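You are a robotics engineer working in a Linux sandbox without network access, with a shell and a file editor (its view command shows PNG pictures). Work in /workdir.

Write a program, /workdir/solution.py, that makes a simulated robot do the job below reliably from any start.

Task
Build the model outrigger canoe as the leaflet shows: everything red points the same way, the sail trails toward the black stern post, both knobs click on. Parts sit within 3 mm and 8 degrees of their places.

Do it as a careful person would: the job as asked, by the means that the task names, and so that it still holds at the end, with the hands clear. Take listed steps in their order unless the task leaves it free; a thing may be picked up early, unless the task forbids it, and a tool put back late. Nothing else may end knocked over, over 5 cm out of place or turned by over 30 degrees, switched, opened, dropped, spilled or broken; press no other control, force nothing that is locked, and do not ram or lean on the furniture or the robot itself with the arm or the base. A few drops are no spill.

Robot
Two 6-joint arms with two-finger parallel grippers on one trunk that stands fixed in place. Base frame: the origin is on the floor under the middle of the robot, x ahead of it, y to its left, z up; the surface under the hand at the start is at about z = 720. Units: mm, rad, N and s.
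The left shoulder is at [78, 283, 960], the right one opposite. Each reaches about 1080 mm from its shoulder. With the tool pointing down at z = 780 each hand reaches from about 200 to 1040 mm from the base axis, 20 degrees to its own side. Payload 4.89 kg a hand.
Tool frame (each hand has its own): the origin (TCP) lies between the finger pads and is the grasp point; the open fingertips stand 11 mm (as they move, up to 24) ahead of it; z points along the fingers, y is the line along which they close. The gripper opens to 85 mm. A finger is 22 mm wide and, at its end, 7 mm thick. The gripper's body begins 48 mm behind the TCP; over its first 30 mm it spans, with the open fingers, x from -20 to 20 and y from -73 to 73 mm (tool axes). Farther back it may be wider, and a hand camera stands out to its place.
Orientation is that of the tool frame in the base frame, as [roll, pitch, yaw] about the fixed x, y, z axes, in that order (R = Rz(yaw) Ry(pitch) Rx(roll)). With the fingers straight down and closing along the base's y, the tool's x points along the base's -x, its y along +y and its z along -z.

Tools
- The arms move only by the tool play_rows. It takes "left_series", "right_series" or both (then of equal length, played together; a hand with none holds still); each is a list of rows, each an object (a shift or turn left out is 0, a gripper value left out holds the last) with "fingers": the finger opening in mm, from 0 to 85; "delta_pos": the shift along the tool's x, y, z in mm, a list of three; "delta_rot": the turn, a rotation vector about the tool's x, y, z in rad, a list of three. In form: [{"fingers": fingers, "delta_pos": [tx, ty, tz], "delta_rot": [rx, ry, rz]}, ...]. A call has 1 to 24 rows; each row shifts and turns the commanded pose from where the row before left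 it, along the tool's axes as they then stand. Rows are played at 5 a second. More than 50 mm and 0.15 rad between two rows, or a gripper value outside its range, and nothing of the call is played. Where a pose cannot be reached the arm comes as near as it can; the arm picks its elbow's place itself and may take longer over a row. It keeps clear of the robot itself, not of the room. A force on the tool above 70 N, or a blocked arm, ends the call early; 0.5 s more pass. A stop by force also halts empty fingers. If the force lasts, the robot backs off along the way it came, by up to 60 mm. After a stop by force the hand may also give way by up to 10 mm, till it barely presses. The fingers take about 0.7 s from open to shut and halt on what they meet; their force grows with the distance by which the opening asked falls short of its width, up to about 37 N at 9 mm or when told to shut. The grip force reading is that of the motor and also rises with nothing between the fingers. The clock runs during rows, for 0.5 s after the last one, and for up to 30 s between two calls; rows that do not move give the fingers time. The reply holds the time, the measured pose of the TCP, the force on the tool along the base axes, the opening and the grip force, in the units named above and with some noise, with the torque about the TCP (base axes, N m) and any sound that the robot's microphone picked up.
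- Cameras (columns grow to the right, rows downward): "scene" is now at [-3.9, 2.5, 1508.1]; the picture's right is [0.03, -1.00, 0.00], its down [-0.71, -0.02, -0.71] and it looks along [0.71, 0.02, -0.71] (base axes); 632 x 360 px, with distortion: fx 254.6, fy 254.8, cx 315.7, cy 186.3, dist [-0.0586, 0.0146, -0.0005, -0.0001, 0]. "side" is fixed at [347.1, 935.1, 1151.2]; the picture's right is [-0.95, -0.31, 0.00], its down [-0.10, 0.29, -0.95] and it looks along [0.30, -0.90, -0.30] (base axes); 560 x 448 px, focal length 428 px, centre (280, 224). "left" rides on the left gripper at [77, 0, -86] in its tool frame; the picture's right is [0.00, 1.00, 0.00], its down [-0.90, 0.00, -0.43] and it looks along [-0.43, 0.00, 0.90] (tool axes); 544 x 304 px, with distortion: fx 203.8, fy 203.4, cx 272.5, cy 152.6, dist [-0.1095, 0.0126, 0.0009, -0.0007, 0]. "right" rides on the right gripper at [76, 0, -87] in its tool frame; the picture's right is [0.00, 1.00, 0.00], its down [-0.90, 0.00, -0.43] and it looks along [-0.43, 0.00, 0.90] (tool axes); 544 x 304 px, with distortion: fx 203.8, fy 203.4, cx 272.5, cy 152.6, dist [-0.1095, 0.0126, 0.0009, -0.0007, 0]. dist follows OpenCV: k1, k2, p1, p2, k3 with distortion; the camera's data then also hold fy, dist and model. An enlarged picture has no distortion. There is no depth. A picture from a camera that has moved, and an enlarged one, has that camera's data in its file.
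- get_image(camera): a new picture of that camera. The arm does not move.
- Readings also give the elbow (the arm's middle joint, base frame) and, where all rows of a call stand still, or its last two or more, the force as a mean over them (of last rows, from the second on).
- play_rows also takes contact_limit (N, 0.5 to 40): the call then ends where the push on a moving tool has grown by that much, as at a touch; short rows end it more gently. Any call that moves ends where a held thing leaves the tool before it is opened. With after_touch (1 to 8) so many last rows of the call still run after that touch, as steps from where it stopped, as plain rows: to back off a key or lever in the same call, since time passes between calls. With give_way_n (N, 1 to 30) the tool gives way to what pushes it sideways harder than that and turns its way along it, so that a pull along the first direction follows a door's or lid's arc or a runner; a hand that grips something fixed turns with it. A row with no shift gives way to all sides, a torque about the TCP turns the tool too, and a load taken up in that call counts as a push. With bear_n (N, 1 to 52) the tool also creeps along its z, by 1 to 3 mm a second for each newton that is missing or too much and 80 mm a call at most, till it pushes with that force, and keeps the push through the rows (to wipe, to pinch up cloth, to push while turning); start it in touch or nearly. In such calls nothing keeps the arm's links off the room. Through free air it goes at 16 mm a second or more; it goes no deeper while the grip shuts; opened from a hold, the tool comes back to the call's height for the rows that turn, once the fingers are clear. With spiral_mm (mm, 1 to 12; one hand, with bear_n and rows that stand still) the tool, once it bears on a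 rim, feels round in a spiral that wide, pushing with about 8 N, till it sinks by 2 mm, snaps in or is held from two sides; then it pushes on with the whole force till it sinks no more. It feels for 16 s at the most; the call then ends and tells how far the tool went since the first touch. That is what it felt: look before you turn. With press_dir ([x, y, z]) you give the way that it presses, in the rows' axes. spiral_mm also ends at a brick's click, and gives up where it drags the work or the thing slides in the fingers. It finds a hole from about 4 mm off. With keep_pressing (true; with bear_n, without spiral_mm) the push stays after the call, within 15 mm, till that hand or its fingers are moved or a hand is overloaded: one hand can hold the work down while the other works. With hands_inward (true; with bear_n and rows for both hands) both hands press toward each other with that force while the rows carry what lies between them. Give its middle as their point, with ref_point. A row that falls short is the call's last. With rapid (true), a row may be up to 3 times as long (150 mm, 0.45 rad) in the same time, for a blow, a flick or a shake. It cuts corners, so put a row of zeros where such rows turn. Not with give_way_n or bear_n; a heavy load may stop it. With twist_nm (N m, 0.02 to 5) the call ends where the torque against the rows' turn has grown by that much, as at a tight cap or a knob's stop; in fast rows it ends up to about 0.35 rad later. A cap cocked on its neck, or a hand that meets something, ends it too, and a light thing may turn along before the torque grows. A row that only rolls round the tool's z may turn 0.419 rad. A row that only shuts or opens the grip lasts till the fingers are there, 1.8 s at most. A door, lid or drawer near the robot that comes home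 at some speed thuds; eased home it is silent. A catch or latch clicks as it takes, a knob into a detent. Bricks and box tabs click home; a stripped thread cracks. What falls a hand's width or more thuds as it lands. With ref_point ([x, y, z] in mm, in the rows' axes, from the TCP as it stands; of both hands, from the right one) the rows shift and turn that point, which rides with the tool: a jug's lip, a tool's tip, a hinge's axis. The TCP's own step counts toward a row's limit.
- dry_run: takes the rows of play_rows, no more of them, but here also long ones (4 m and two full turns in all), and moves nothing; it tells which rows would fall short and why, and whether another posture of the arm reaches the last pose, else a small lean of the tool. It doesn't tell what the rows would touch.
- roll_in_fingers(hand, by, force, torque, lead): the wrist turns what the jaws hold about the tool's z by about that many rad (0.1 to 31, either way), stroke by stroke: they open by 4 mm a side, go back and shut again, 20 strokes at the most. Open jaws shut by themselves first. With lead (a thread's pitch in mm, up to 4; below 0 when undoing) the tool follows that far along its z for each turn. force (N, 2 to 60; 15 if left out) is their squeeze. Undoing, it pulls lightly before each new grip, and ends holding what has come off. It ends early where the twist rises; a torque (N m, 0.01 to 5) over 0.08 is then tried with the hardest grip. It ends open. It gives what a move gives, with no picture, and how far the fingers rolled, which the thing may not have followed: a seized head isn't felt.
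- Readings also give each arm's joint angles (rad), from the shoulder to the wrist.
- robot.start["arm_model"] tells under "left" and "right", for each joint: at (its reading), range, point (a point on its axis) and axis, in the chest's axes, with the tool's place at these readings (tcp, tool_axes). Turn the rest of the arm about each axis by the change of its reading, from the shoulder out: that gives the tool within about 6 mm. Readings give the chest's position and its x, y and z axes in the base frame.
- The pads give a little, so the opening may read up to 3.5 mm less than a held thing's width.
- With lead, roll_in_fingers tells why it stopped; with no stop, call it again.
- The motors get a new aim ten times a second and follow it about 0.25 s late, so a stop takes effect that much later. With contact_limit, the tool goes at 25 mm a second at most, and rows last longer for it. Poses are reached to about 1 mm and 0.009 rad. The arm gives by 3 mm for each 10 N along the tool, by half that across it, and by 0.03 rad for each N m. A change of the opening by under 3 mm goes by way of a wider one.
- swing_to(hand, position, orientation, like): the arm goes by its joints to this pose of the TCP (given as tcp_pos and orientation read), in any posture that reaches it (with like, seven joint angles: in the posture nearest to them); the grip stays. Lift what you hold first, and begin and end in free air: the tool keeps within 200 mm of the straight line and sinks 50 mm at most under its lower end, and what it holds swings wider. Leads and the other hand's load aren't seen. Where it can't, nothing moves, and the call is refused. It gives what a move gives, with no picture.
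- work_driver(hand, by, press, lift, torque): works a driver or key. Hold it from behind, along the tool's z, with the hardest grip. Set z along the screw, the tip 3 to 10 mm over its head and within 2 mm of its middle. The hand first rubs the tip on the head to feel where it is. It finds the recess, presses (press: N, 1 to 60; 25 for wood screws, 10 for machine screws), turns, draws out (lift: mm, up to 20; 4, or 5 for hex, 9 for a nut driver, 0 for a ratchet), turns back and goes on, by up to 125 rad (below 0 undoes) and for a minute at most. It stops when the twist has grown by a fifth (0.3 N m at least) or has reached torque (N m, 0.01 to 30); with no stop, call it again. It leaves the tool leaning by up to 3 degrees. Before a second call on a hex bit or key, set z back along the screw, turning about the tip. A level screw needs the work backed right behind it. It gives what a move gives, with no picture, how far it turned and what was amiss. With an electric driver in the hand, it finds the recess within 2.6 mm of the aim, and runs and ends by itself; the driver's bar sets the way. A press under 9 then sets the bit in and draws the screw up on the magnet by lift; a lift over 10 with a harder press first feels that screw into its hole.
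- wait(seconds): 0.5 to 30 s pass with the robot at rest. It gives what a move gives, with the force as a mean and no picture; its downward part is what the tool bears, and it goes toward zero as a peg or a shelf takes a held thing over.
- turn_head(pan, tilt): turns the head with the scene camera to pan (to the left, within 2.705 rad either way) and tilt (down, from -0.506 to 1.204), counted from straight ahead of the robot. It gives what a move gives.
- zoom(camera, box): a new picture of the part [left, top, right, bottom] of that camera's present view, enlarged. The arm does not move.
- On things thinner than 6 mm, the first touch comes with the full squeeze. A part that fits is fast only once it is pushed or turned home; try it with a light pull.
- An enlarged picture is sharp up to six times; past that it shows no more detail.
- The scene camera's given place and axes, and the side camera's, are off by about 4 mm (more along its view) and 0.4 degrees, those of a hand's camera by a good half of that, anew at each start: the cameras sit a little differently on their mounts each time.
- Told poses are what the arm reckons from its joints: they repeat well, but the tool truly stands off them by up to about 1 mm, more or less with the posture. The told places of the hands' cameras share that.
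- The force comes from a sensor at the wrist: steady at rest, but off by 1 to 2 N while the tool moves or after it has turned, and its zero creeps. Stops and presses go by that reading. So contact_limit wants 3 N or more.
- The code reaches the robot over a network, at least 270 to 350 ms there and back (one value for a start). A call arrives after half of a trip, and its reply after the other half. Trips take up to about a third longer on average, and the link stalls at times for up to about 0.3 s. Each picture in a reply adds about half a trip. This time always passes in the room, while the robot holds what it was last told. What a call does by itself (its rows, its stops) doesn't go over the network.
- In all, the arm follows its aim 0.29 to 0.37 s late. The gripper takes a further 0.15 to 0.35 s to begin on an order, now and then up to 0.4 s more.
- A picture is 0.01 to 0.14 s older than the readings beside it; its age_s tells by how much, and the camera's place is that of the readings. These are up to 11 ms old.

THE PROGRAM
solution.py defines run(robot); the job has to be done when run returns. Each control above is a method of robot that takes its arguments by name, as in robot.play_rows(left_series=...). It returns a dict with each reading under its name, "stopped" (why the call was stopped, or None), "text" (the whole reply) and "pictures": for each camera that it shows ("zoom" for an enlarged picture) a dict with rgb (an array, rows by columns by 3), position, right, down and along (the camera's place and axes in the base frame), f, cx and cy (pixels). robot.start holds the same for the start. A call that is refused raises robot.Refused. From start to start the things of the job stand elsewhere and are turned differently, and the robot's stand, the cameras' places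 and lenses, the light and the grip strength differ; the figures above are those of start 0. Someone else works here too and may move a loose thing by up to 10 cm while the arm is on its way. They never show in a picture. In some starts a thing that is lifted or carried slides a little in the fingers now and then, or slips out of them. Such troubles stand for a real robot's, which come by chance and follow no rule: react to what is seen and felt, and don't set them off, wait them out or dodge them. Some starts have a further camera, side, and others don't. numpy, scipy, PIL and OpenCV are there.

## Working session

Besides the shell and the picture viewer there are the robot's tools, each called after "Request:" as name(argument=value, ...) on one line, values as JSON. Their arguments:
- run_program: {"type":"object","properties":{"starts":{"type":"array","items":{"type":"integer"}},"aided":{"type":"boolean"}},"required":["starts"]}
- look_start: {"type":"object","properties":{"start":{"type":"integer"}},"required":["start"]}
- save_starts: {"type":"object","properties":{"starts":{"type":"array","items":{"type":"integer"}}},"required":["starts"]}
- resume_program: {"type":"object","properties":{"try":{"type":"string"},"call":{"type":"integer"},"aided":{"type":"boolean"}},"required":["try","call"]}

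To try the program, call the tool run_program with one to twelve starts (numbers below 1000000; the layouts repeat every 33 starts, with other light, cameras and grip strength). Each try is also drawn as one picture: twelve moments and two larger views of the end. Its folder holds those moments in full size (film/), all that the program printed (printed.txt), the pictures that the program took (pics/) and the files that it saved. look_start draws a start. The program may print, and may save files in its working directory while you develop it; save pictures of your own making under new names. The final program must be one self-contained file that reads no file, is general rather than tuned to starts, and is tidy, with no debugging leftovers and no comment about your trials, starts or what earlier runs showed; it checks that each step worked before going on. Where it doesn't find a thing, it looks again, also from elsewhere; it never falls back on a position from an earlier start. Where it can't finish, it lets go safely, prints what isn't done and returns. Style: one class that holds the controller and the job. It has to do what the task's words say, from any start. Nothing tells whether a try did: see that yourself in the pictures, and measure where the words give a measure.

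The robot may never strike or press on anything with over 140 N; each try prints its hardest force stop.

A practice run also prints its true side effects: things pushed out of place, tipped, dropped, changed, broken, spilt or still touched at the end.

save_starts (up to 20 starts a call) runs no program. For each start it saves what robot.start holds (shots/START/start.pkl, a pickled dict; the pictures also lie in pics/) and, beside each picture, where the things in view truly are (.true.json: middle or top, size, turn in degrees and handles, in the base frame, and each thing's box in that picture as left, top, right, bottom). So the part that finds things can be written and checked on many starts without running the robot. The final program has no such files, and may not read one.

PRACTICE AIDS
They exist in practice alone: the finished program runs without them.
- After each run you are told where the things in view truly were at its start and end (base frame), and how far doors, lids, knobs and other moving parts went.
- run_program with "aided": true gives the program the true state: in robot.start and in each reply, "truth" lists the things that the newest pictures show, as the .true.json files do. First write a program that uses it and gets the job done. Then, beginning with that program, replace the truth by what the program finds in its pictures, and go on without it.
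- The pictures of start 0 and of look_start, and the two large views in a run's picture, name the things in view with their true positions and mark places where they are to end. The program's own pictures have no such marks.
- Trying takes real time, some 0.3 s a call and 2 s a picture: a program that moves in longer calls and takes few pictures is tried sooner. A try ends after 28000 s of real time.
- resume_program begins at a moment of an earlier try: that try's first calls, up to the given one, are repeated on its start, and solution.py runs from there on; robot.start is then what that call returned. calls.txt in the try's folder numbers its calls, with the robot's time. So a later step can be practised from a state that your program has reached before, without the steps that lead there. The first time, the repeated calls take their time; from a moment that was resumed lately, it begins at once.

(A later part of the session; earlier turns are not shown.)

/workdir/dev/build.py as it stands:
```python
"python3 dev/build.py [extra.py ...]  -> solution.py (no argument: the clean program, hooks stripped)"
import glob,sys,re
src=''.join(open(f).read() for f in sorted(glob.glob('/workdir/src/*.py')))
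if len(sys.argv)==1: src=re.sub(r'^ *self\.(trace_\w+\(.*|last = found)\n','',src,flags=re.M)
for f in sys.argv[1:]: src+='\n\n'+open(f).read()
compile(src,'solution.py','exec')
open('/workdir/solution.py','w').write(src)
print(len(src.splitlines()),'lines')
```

Request:
run_program(starts=[132,134,135,136,137,138,139,140,141,143,117,163], aided=true)

```text
start 132: the program ran to its end; ended at 1486 s after 364 calls; force stops 0; side effects: none; picture: runs/030_start132/film.png
truly, at the start (base frame, mm): outrigger float middle [696.0, -321.0, 731.0], turned -18.0 degrees; strut middle [1023.0, 332.0, 743.0], turned -69.0 degrees; boom middle [928.0, -233.0, 725.0], turned -170.0 degrees; strut middle [684.0, 289.0, 743.0], turned -62.0 degrees; boom middle [592.0, -215.0, 725.0], turned -72.0 degrees; canoe seat middle [804.0, -155.0, 724.0], turned 102.0 degrees; prow board middle [473.0, 249.0, 726.0], turned 79.0 degrees; stern post middle [795.0, 370.0, 779.0], turned -90.0 degrees; mast middle [685.0, 385.0, 777.0], turned -90.0 degrees; sail middle [855.0, 388.0, 855.0], turned -90.0 degrees; boom knob middle [865.0, -88.0, 728.0], turned 19.0 degrees; boom knob middle [867.0, -272.0, 728.0], turned -44.0 degrees; green coral middle [659.0, -417.0, 749.0], turned -90.0 degrees; parts block middle [745.0, 385.0, 746.0], turned -90.0 degrees; canoe hull middle [735.0, 70.0, 764.0], turned -90.0 degrees; purple coral middle [713.0, -418.0, 757.0], turned -90.0 degrees
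truly, at the end (base frame, mm): outrigger float middle [670.0, 50.0, 755.0], turned -90.0 degrees; strut middle [671.0, 140.0, 777.0], turned -103.0 degrees; boom middle [882.0, -83.0, 728.0], turned 32.0 degrees; strut middle [669.0, 0.0, 777.0], turned -65.0 degrees; boom middle [728.0, 140.0, 793.0], turned -90.0 degrees; canoe seat middle [804.0, -155.0, 724.0], turned 102.0 degrees; prow board middle [473.0, 249.0, 726.0], turned 79.0 degrees; stern post middle [795.0, 370.0, 779.0], turned -90.0 degrees; mast middle [685.0, 385.0, 777.0], turned -90.0 degrees; sail middle [855.0, 388.0, 855.0], turned -90.0 degrees; boom knob middle [857.0, -95.0, 728.0], turned 10.0 degrees; boom knob middle [867.0, -272.0, 728.0], turned -44.0 degrees; ballast weight middle [640.0, -565.0, 728.0], turned -90.0 degrees; pink coral middle [659.0, -473.0, 753.0], turned -90.0 degrees; green coral middle [659.0, -417.0, 749.0], turned -90.0 degrees; yellow coral middle [713.0, -473.0, 761.0], turned -40.0 degrees
the boom has slipped
no grip reaches the boom
no grip reaches the boom
no grip reaches the boom
no grip reaches the boom
not built in: boom, knob, knob, seat, prow board, stern post, mast, sail

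start 134: the program ran to its end; ended at 1858 s after 755 calls; force stops 0; side effects: none; picture: runs/030_start134/film.png
truly, at the start (base frame, mm): outrigger float middle [593.0, -327.0, 731.0], turned -9.0 degrees; strut middle [487.0, 472.0, 743.0], turned -52.0 degrees; boom middle [545.0, -166.0, 725.0], turned 86.0 degrees; strut middle [780.0, 485.0, 727.0], turned -8.0 degrees; boom middle [617.0, -249.0, 725.0], turned -74.0 degrees; canoe seat middle [759.0, -204.0, 724.0], turned -13.0 degrees; prow board middle [524.0, 360.0, 726.0], turned -118.0 degrees; stern post middle [765.0, 356.0, 779.0], turned -97.0 degrees; mast middle [658.0, 384.0, 777.0], turned -97.0 degrees; sail middle [827.0, 366.0, 855.0], turned -97.0 degrees; boom knob middle [874.0, -222.0, 728.0], turned 14.0 degrees; boom knob middle [914.0, -204.0, 728.0], turned -104.0 degrees; canoe hull middle [685.0, 70.0, 764.0], turned -90.0 degrees; parts block middle [717.0, 377.0, 746.0], turned -97.0 degrees
truly, at the end (base frame, mm): outrigger float middle [620.0, 50.0, 755.0], turned -90.0 degrees; strut middle [620.0, 0.0, 777.0], turned -31.0 degrees; boom middle [678.0, 139.0, 793.0], turned -90.0 degrees; strut middle [620.0, 139.0, 777.0], turned -75.0 degrees; boom middle [677.0, 0.0, 793.0], turned 90.0 degrees; canoe seat middle [735.0, 95.0, 792.0], turned 90.0 degrees; prow board middle [734.0, -104.0, 798.0], turned -90.0 degrees; stern post middle [735.0, 234.0, 825.0], turned -90.0 degrees; mast middle [736.0, 45.0, 817.0], turned -119.0 degrees; sail middle [739.0, 95.0, 948.0], turned -87.0 degrees; boom knob middle [735.0, 140.0, 807.0], turned -7.0 degrees; boom knob middle [735.0, 0.0, 807.0], turned -35.0 degrees; ballast weight middle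 [590.0, -565.0, 728.0], turned -90.0 degrees; pink coral middle [609.0, -473.0, 753.0], turned -90.0 degrees; yellow coral middle [663.0, -473.0, 761.0], turned -40.0 degrees; green coral middle [609.0, -417.0, 749.0], turned -90.0 degrees
the strut has slipped
the boom has slipped
the boom does not go home
the strut is not in its place
the strut does not go home
the strut does not go home
the canoe is built

start 135: the program ran to its end; ended at 1439 s after 555 calls; force stops 0; side effects: none; picture: runs/030_start135/film.png
truly, at the start (base frame, mm): outrigger float middle [1046.0, -343.0, 731.0], turned 113.0 degrees; strut middle [1006.0, 300.0, 743.0], turned -121.0 degrees; boom middle [597.0, -180.0, 725.0], turned -91.0 degrees; strut middle [625.0, 61.0, 743.0], turned -116.0 degrees; boom middle [755.0, -309.0, 725.0], turned 88.0 degrees; canoe seat middle [858.0, -234.0, 724.0], turned 92.0 degrees; prow board middle [547.0, 241.0, 726.0], turned 124.0 degrees; stern post middle [845.0, 320.0, 779.0], turned -90.0 degrees; mast middle [735.0, 335.0, 777.0], turned -90.0 degrees; sail middle [905.0, 338.0, 855.0], turned -90.0 degrees; boom knob middle [914.0, -129.0, 728.0], turned -136.0 degrees; boom knob middle [861.0, -309.0, 728.0], turned 106.0 degrees; parts block middle [795.0, 335.0, 746.0], turned -90.0 degrees; green coral middle [709.0, -467.0, 749.0], turned -90.0 degrees
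truly, at the end (base frame, mm): outrigger float middle [720.0, -1.0, 755.0], turned -90.0 degrees; strut middle [721.0, 89.0, 777.0], turned 176.0 degrees; boom middle [778.0, 89.0, 793.0], turned -90.0 degrees; strut middle [720.0, -51.0, 777.0], turned -133.0 degrees; boom middle [778.0, -51.0, 793.0], turned 90.0 degrees; canoe seat middle [835.0, 45.0, 792.0], turned 90.0 degrees; prow board middle [835.0, -155.0, 798.0], turned -90.0 degrees; stern post middle [835.0, 184.0, 825.0], turned -89.0 degrees; mast middle [835.0, -4.0, 817.0], turned -131.0 degrees; sail middle [833.0, 46.0, 947.0], turned -90.0 degrees; boom knob middle [835.0, -50.0, 807.0], turned -119.0 degrees; boom knob middle [835.0, 90.0, 807.0], turned 58.0 degrees; pink coral middle [709.0, -523.0, 753.0], turned -90.0 degrees; ballast weight middle [690.0, -615.0, 728.0], turned -90.0 degrees; green coral middle [709.0, -467.0, 749.0], turned -90.0 degrees; yellow coral middle [763.0, -523.0, 761.0], turned -40.0 degrees
the strut has slipped
the sail has slipped
the sail is not in its place
the canoe is built

start 136: the program ran to its end; ended at 1439 s after 541 calls; force stops 0; side effects: none; picture: runs/030_start136/film.png
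truly, at the start (base frame, mm): outrigger float middle [837.0, -491.0, 731.0], turned -1.0 degrees; strut middle [960.0, 116.0, 743.0], turned 113.0 degrees; boom middle [561.0, -223.0, 725.0], turned -11.0 degrees; strut middle [909.0, 279.0, 743.0], turned -7.0 degrees; boom middle [726.0, -389.0, 725.0], turned -124.0 degrees; canoe seat middle [844.0, -383.0, 724.0], turned 134.0 degrees; prow board middle [978.0, 34.0, 726.0], turned 92.0 degrees; stern post middle [805.0, 161.0, 779.0], turned -93.0 degrees; mast middle [696.0, 181.0, 777.0], turned -93.0 degrees; sail middle [866.0, 176.0, 855.0], turned -93.0 degrees; boom knob middle [728.0, -557.0, 728.0], turned 102.0 degrees; parts block middle [756.0, 178.0, 746.0], turned -93.0 degrees
truly, at the end (base frame, mm): outrigger float middle [770.0, -150.0, 755.0], turned -90.0 degrees; strut middle [770.0, -201.0, 777.0], turned 103.0 degrees; boom middle [828.0, -61.0, 793.0], turned -90.0 degrees; strut middle [770.0, -60.0, 777.0], turned 152.0 degrees; boom middle [828.0, -201.0, 793.0], turned -90.0 degrees; canoe seat middle [886.0, -104.0, 792.0], turned 90.0 degrees; prow board middle [885.0, -305.0, 798.0], turned -90.0 degrees; stern post middle [885.0, 34.0, 825.0], turned -90.0 degrees; mast middle [885.0, -154.0, 817.0], turned -119.0 degrees; sail middle [885.0, -105.0, 948.0], turned -91.0 degrees; boom knob middle [885.0, -200.0, 807.0], turned -138.0 degrees; boom knob middle [885.0, -60.0, 807.0], turned 160.0 degrees; green coral middle [759.0, -617.0, 749.0], turned -90.0 degrees; pink coral middle [759.0, -673.0, 753.0], turned -90.0 degrees; purple coral middle [813.0, -618.0, 757.0], turned -90.0 degrees; ballast weight middle [740.0, -765.0, 728.0], turned -90.0 degrees
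the strut has slipped
the left hand was stopped in row 1 (left hand): the held thing left the tool; the commanded pose is now the measured one
the knob has slipped
the seat has slipped
the prow board has slipped
the right hand was stopped in row 1 (right hand): the held thing left the tool; the commanded pose is now the measured one
the canoe is built

start 137: the program ran to its end; ended at 865 s after 371 calls; force stops 0; side effects: none; picture: runs/030_start137/film.png
truly, at the start (base frame, mm): outrigger float middle [1038.0, -429.0, 731.0], turned 14.0 degrees; strut middle [708.0, -51.0, 743.0], turned -38.0 degrees; boom middle [635.0, -117.0, 725.0], turned 158.0 degrees; strut middle [679.0, 72.0, 743.0], turned -91.0 degrees; boom middle [673.0, -290.0, 725.0], turned 34.0 degrees; canoe seat middle [812.0, -323.0, 724.0], turned -150.0 degrees; prow board middle [908.0, 196.0, 726.0], turned 1.0 degrees; stern post middle [831.0, 299.0, 779.0], turned -85.0 degrees; mast middle [720.0, 303.0, 777.0], turned -85.0 degrees; sail middle [889.0, 323.0, 855.0], turned -84.0 degrees; boom knob middle [1054.0, -337.0, 728.0], turned 114.0 degrees; boom knob middle [918.0, -293.0, 728.0], turned -56.0 degrees; parts block middle [780.0, 309.0, 746.0], turned -85.0 degrees
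truly, at the end (base frame, mm): outrigger float middle [770.0, -50.0, 755.0], turned -90.0 degrees; strut middle [770.0, -100.0, 777.0], turned 120.0 degrees; boom middle [828.0, 40.0, 793.0], turned 90.0 degrees; strut middle [770.0, 41.0, 777.0], turned 74.0 degrees; boom middle [828.0, -100.0, 793.0], turned 90.0 degrees; canoe seat middle [885.0, -4.0, 792.0], turned -90.0 degrees; prow board middle [885.0, -204.0, 798.0], turned -90.0 degrees; stern post middle [885.0, 135.0, 825.0], turned -90.0 degrees; mast middle [885.0, -54.0, 817.0], turned -135.0 degrees; sail middle [883.0, -3.0, 947.0], turned -90.0 degrees; boom knob middle [885.0, -100.0, 807.0], turned 111.0 degrees; boom knob middle [885.0, 40.0, 807.0], turned -75.0 degrees; pink coral middle [759.0, -573.0, 753.0], turned -90.0 degrees; green coral middle [759.0, -517.0, 749.0], turned -90.0 degrees; ballast weight middle [740.0, -665.0, 728.0], turned -90.0 degrees; yellow coral middle [813.0, -573.0, 761.0], turned -40.0 degrees
the strut has slipped
the stern post has slipped
the canoe is built

start 138: the program ran to its end; ended at 942 s after 380 calls; force stops 0; side effects: none; picture: runs/030_start138/film.png
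truly, at the start (base frame, mm): outrigger float middle [777.0, -344.0, 731.0], turned 5.0 degrees; strut middle [810.0, 446.0, 743.0], turned -93.0 degrees; boom middle [599.0, -78.0, 725.0], turned 166.0 degrees; strut middle [463.0, 271.0, 743.0], turned -32.0 degrees; boom middle [707.0, -237.0, 725.0], turned 119.0 degrees; canoe seat middle [868.0, -83.0, 724.0], turned 12.0 degrees; prow board middle [692.0, 421.0, 726.0], turned 0.0 degrees; stern post middle [801.0, 319.0, 779.0], turned -90.0 degrees; mast middle [691.0, 334.0, 777.0], turned -90.0 degrees; sail middle [861.0, 337.0, 855.0], turned -90.0 degrees; boom knob middle [634.0, -402.0, 728.0], turned -6.0 degrees; boom knob middle [764.0, -396.0, 728.0], turned -144.0 degrees; parts block middle [751.0, 334.0, 746.0], turned -90.0 degrees; canoe hull middle [735.0, 20.0, 764.0], turned -90.0 degrees
truly, at the end (base frame, mm): outrigger float middle [670.0, 0.0, 755.0], turned -90.0 degrees; strut middle [669.0, -49.0, 777.0], turned -107.0 degrees; boom middle [728.0, 90.0, 793.0], turned -90.0 degrees; strut middle [671.0, 91.0, 777.0], turned 10.0 degrees; boom middle [727.0, -50.0, 793.0], turned 90.0 degrees; canoe seat middle [785.0, 46.0, 792.0], turned 90.0 degrees; prow board middle [785.0, -154.0, 798.0], turned -90.0 degrees; stern post middle [785.0, 185.0, 825.0], turned -90.0 degrees; mast middle [785.0, -4.0, 817.0], turned -119.0 degrees; sail middle [784.0, 45.0, 948.0], turned -90.0 degrees; boom knob middle [785.0, 90.0, 807.0], turned 22.0 degrees; boom knob middle [785.0, -50.0, 807.0], turned -74.0 degrees; pink coral middle [659.0, -523.0, 753.0], turned -90.0 degrees; ballast weight middle [640.0, -615.0, 728.0], turned -90.0 degrees; green coral middle [659.0, -467.0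, 749.0], turned -90.0 degrees; yellow coral middle [713.0, -523.0, 761.0], turned -40.0 degrees
the float has slipped
the sail has slipped
the canoe is built

start 139: the program ran to its end; ended at 1018 s after 400 calls; force stops 0; side effects: none; picture: runs/030_start139/film.png
truly, at the start (base frame, mm): outrigger float middle [733.0, -384.0, 731.0], turned 174.0 degrees; strut middle [578.0, 141.0, 743.0], turned -46.0 degrees; boom middle [620.0, -287.0, 725.0], turned -88.0 degrees; strut middle [726.0, 405.0, 743.0], turned -168.0 degrees; boom middle [690.0, -322.0, 725.0], turned 91.0 degrees; canoe seat middle [844.0, -304.0, 724.0], turned -179.0 degrees; prow board middle [994.0, 286.0, 726.0], turned -92.0 degrees; stern post middle [795.0, 270.0, 779.0], turned -90.0 degrees; mast middle [685.0, 285.0, 777.0], turned -90.0 degrees; sail middle [855.0, 288.0, 855.0], turned -90.0 degrees; boom knob middle [713.0, -443.0, 728.0], turned -44.0 degrees; boom knob middle [523.0, -154.0, 728.0], turned -172.0 degrees; parts block middle [745.0, 285.0, 746.0], turned -90.0 degrees; canoe hull middle [735.0, -30.0, 764.0], turned -90.0 degrees
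truly, at the end (base frame, mm): outrigger float middle [670.0, -50.0, 755.0], turned -90.0 degrees; strut middle [670.0, -101.0, 777.0], turned -62.0 degrees; boom middle [728.0, -101.0, 793.0], turned -90.0 degrees; strut middle [670.0, 40.0, 777.0], turned 164.0 degrees; boom middle [728.0, 40.0, 793.0], turned 90.0 degrees; canoe seat middle [785.0, -4.0, 792.0], turned -90.0 degrees; prow board middle [785.0, -204.0, 798.0], turned -90.0 degrees; stern post middle [786.0, 135.0, 825.0], turned -91.0 degrees; mast middle [786.0, -54.0, 817.0], turned -105.0 degrees; sail middle [786.0, -3.0, 947.0], turned -90.0 degrees; boom knob middle [785.0, 40.0, 807.0], turned -110.0 degrees; boom knob middle [785.0, -100.0, 807.0], turned -138.0 degrees; pink coral middle [659.0, -573.0, 753.0], turned -90.0 degrees; green coral middle [659.0, -517.0, 749.0], turned -90.0 degrees; ballast weight middle [640.0, -665.0, 728.0], turned -90.0 degrees; yellow coral middle [713.0, -573.0, 761.0], turned -40.0 degrees
the knob has slipped
the sail has slipped
the canoe is built

start 140: the program ran to its end; ended at 1023 s after 438 calls; force stops 0; side effects: none; picture: runs/030_start140/film.png
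truly, at the start (base frame, mm): outrigger float middle [934.0, -411.0, 731.0], turned -159.0 degrees; strut middle [510.0, 257.0, 743.0], turned -101.0 degrees; boom middle [732.0, -391.0, 725.0], turned 168.0 degrees; strut middle [599.0, 164.0, 743.0], turned 165.0 degrees; boom middle [580.0, -229.0, 725.0], turned 16.0 degrees; canoe seat middle [885.0, -285.0, 724.0], turned -101.0 degrees; prow board middle [778.0, 404.0, 726.0], turned -126.0 degrees; stern post middle [801.0, 260.0, 779.0], turned -86.0 degrees; mast middle [691.0, 268.0, 777.0], turned -86.0 degrees; sail middle [860.0, 281.0, 855.0], turned -86.0 degrees; boom knob middle [886.0, -159.0, 728.0], turned 29.0 degrees; boom knob middle [662.0, -278.0, 728.0], turned 116.0 degrees; parts block middle [751.0, 271.0, 746.0], turned -86.0 degrees
truly, at the end (base frame, mm): outrigger float middle [670.0, -50.0, 755.0], turned -90.0 degrees; strut middle [670.0, -100.0, 777.0], turned -149.0 degrees; boom middle [728.0, 40.0, 793.0], turned -90.0 degrees; strut middle [671.0, 40.0, 777.0], turned -107.0 degrees; boom middle [728.0, -100.0, 793.0], turned 90.0 degrees; canoe seat middle [786.0, -5.0, 792.0], turned -90.0 degrees; prow board middle [785.0, -204.0, 798.0], turned -90.0 degrees; stern post middle [786.0, 135.0, 825.0], turned -90.0 degrees; mast middle [785.0, -54.0, 817.0], turned -57.0 degrees; sail middle [784.0, -5.0, 948.0], turned -88.0 degrees; boom knob middle [785.0, -100.0, 807.0], turned 39.0 degrees; boom knob middle [786.0, 40.0, 807.0], turned 115.0 degrees; pink coral middle [659.0, -573.0, 753.0], turned -90.0 degrees; green coral middle [659.0, -517.0, 749.0], turned -90.0 degrees; ballast weight middle [640.0, -665.0, 728.0], turned -90.0 degrees; yellow coral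 middle [713.0, -573.0, 761.0], turned -40.0 degrees
the strut has slipped
the mast has slipped
the fingers did not get hold of the mast
the canoe is built

start 141: the program ran to its end; ended at 1901 s after 595 calls; force stops 0; side effects: none; picture: runs/030_start141/film.png
truly, at the start (base frame, mm): outrigger float middle [685.0, -350.0, 731.0], turned -6.0 degrees; strut middle [550.0, 265.0, 743.0], turned -97.0 degrees; boom middle [620.0, -199.0, 725.0], turned 90.0 degrees; strut middle [910.0, 254.0, 743.0], turned 144.0 degrees; boom middle [651.0, -290.0, 725.0], turned -89.0 degrees; canoe seat middle [780.0, -265.0, 724.0], turned 175.0 degrees; prow board middle [494.0, 419.0, 726.0], turned 39.0 degrees; stern post middle [756.0, 352.0, 779.0], turned -97.0 degrees; mast middle [648.0, 380.0, 777.0], turned -97.0 degrees; sail middle [817.0, 363.0, 855.0], turned -97.0 degrees; boom knob middle [914.0, -271.0, 728.0], turned 152.0 degrees; boom knob middle [727.0, -227.0, 728.0], turned 27.0 degrees; parts block middle [708.0, 373.0, 746.0], turned -97.0 degrees; canoe hull middle [685.0, 20.0, 764.0], turned -90.0 degrees; leaflet middle [934.0, -15.0, 853.0], turned -93.0 degrees; green coral middle [609.0, -467.0, 749.0], turned -90.0 degrees
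truly, at the end (base frame, mm): outrigger float middle [620.0, 0.0, 755.0], turned -90.0 degrees; strut middle [620.0, -50.0, 777.0], turned -124.0 degrees; boom middle [620.0, -199.0, 725.0], turned 90.0 degrees; strut middle [735.0, 123.0, 781.0], turned 16.0 degrees; boom middle [651.0, -290.0, 725.0], turned -89.0 degrees; canoe seat middle [780.0, -265.0, 724.0], turned 175.0 degrees; prow board middle [494.0, 419.0, 726.0], turned 39.0 degrees; stern post middle [756.0, 352.0, 779.0], turned -97.0 degrees; mast middle [648.0, 380.0, 777.0], turned -97.0 degrees; sail middle [817.0, 363.0, 855.0], turned -97.0 degrees; boom knob middle [914.0, -271.0, 728.0], turned 152.0 degrees; boom knob middle [727.0, -227.0, 728.0], turned 27.0 degrees; pink coral middle [609.0, -523.0, 753.0], turned -90.0 degrees; ballast weight middle [590.0, -615.0, 728.0], turned -90.0 degrees; parts block middle [708.0, 373.0, 746.0], turned -97.0 degrees; green coral middle [609.0, -467.0, 749.0], turned -90.0 degrees
the strut has slipped
no camera can be brought to look there
no strut is to be seen
no camera can be brought to look there
the fingers did not get hold of the strut
no camera can be brought to look there
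no strut is to be seen
no camera can be brought to look there
TIME CAP

start 143: the program ran to its end; ended at 884 s after 378 calls; force stops 0; side effects: none; picture: runs/030_start143/film.png
truly, at the start (base frame, mm): outrigger float middle [661.0, -498.0, 731.0], turned -175.0 degrees; strut middle [750.0, 102.0, 743.0], turned -127.0 degrees; boom middle [631.0, -364.0, 725.0], turned -88.0 degrees; strut middle [558.0, 315.0, 743.0], turned -31.0 degrees; boom middle [606.0, -409.0, 725.0], turned -81.0 degrees; canoe seat middle [518.0, -177.0, 724.0], turned -3.0 degrees; prow board middle [560.0, 270.0, 726.0], turned -5.0 degrees; stern post middle [825.0, 220.0, 779.0], turned -87.0 degrees; mast middle [714.0, 229.0, 777.0], turned -87.0 degrees; sail middle [884.0, 242.0, 855.0], turned -87.0 degrees; boom knob middle [859.0, -251.0, 728.0], turned 1.0 degrees; boom knob middle [870.0, -206.0, 728.0], turned 34.0 degrees; parts block middle [774.0, 232.0, 746.0], turned -87.0 degrees; canoe hull middle [735.0, -130.0, 764.0], turned -90.0 degrees
truly, at the end (base frame, mm): outrigger float middle [670.0, -150.0, 755.0], turned -90.0 degrees; strut middle [670.0, -59.0, 777.0], turned -20.0 degrees; boom middle [727.0, -199.0, 793.0], turned -90.0 degrees; strut middle [670.0, -199.0, 777.0], turned -47.0 degrees; boom middle [727.0, -60.0, 793.0], turned -90.0 degrees; canoe seat middle [785.0, -104.0, 792.0], turned -90.0 degrees; prow board middle [785.0, -304.0, 798.0], turned -90.0 degrees; stern post middle [785.0, 35.0, 825.0], turned -90.0 degrees; mast middle [785.0, -154.0, 817.0], turned -117.0 degrees; sail middle [785.0, -105.0, 948.0], turned -88.0 degrees; boom knob middle [785.0, -200.0, 807.0], turned 19.0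 degrees; boom knob middle [785.0, -60.0, 807.0], turned 4.0 degrees; green coral middle [659.0, -617.0, 749.0], turned -90.0 degrees; pink coral middle [659.0, -673.0, 753.0], turned -90.0 degrees; purple coral middle [713.0, -618.0, 757.0], turned -90.0 degrees; yellow coral middle [713.0, -673.0, 761.0], turned -40.0 degrees
the strut has slipped
the stern post has slipped
the canoe is built

start 117: the program ran to its end; ended at 915 s after 380 calls; force stops 0; side effects: none; picture: runs/030_start117/film.png
truly, at the start (base frame, mm): outrigger float middle [741.0, -337.0, 731.0], turned -2.0 degrees; strut middle [962.0, 427.0, 743.0], turned -100.0 degrees; boom middle [740.0, -240.0, 725.0], turned -90.0 degrees; strut middle [567.0, 363.0, 743.0], turned 140.0 degrees; boom middle [552.0, -217.0, 725.0], turned -107.0 degrees; canoe seat middle [827.0, -285.0, 724.0], turned 100.0 degrees; prow board middle [599.0, 241.0, 726.0], turned 112.0 degrees; stern post middle [851.0, 289.0, 779.0], turned -96.0 degrees; mast middle [743.0, 315.0, 777.0], turned -96.0 degrees; sail middle [912.0, 301.0, 855.0], turned -96.0 degrees; boom knob middle [955.0, -308.0, 728.0], turned 155.0 degrees; boom knob middle [623.0, -134.0, 728.0], turned 79.0 degrees; parts block middle [802.0, 309.0, 746.0], turned -96.0 degrees; green coral middle [709.0, -467.0, 749.0], turned -90.0 degrees; purple coral middle [763.0, -468.0, 757.0], turned -90.0 degrees; pink coral middle [817.0, -467.0, 753.0], turned -40.0 degrees
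truly, at the end (base frame, mm): outrigger float middle [720.0, 0.0, 755.0], turned -90.0 degrees; strut middle [720.0, 90.0, 777.0], turned 83.0 degrees; boom middle [778.0, -50.0, 793.0], turned -90.0 degrees; strut middle [720.0, -50.0, 777.0], turned 98.0 degrees; boom middle [778.0, 90.0, 793.0], turned -90.0 degrees; canoe seat middle [835.0, 46.0, 792.0], turned 90.0 degrees; prow board middle [835.0, -154.0, 798.0], turned -90.0 degrees; stern post middle [835.0, 185.0, 825.0], turned -90.0 degrees; mast middle [835.0, -4.0, 817.0], turned -132.0 degrees; sail middle [835.0, 47.0, 947.0], turned -90.0 degrees; boom knob middle [835.0, -50.0, 807.0], turned 123.0 degrees; boom knob middle [835.0, 90.0, 807.0], turned -167.0 degrees; pink coral middle [709.0, -523.0, 753.0], turned -90.0 degrees; ballast weight middle [690.0, -615.0, 728.0], turned -90.0 degrees; green coral middle [709.0, -467.0, 749.0], turned -90.0 degrees; yellow coral middle [763.0, -523.0, 761.0], turned -40.0 degrees
the strut has slipped
the prow board has slipped
the canoe is built

start 163: the program ran to its end; ended at 1204 s after 545 calls; force stops 0; side effects: none; picture: runs/030_start163/film.png
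truly, at the start (base frame, mm): outrigger float middle [701.0, -259.0, 731.0], turned 173.0 degrees; boom middle [588.0, -180.0, 725.0], turned -95.0 degrees; strut middle [820.0, 299.0, 743.0], turned -163.0 degrees; boom middle [817.0, 3.0, 725.0], turned -169.0 degrees; canoe seat middle [827.0, -120.0, 724.0], turned 108.0 degrees; prow board middle [458.0, 362.0, 726.0], turned -139.0 degrees; stern post middle [796.0, 430.0, 779.0], turned -89.0 degrees; mast middle [685.0, 442.0, 777.0], turned -89.0 degrees; sail middle [855.0, 449.0, 855.0], turned -89.0 degrees; boom knob middle [587.0, -117.0, 728.0], turned -25.0 degrees; boom knob middle [899.0, -167.0, 728.0], turned 23.0 degrees; canoe hull middle [685.0, 120.0, 764.0], turned -90.0 degrees; green coral middle [609.0, -367.0, 749.0], turned -90.0 degrees; purple coral middle [663.0, -368.0, 757.0], turned -90.0 degrees; parts block middle [745.0, 444.0, 746.0], turned -89.0 degrees; pink coral middle [717.0, -367.0, 753.0], turned -40.0 degrees
truly, at the end (base frame, mm): outrigger float middle [620.0, 100.0, 755.0], turned -90.0 degrees; strut middle [620.0, 190.0, 777.0], turned 167.0 degrees; boom middle [678.0, 189.0, 793.0], turned -90.0 degrees; strut middle [620.0, 49.0, 777.0], turned 163.0 degrees; boom middle [678.0, 49.0, 793.0], turned 90.0 degrees; canoe seat middle [735.0, 146.0, 792.0], turned 90.0 degrees; prow board middle [734.0, -55.0, 798.0], turned -90.0 degrees; stern post middle [735.0, 284.0, 825.0], turned -90.0 degrees; mast middle [735.0, 95.0, 817.0], turned -125.0 degrees; sail middle [734.0, 145.0, 948.0], turned -89.0 degrees; boom knob middle [735.0, 190.0, 807.0], turned 56.0 degrees; boom knob middle [735.0, 50.0, 807.0], turned -12.0 degrees; ballast weight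 middle [590.0, -515.0, 728.0], turned -90.0 degrees; pink coral middle [609.0, -423.0, 753.0], turned -90.0 degrees; top knob middle [690.0, -515.0, 737.0], turned -90.0 degrees; yellow coral middle [663.0, -423.0, 761.0], turned -40.0 degrees
the left hand was stopped in row 9 (left hand): the held thing left the tool; the commanded pose is now the measured one
the left hand fell short
the boom has slipped
the prow board has slipped
the sail does not go home
the sail is not in its place
the canoe is built
```

```bash
cd /workdir && ls runs | tail -15 && wc -l src/*.py && diff -rq src dev/keep/src_029; python3 dev/build.py && awk 'length>120' solution.py | wc -l && grep -n "trace_\|self.last\b" solution.py | head; wc -l solution.py
```

```text
027_start36
028_start36
029_start36
030_start117
030_start132
030_start134
030_start135
030_start136
030_start137
030_start138
030_start139
030_start140
030_start141
030_start143
030_start163
   534 src/00_head.py
   187 src/10_robot.py
   169 src/20_vision.py
   399 src/21_find.py
   118 src/22_examine.py
   648 src/30_job.py
  2055 total
2045 lines
0
2045 solution.py
```

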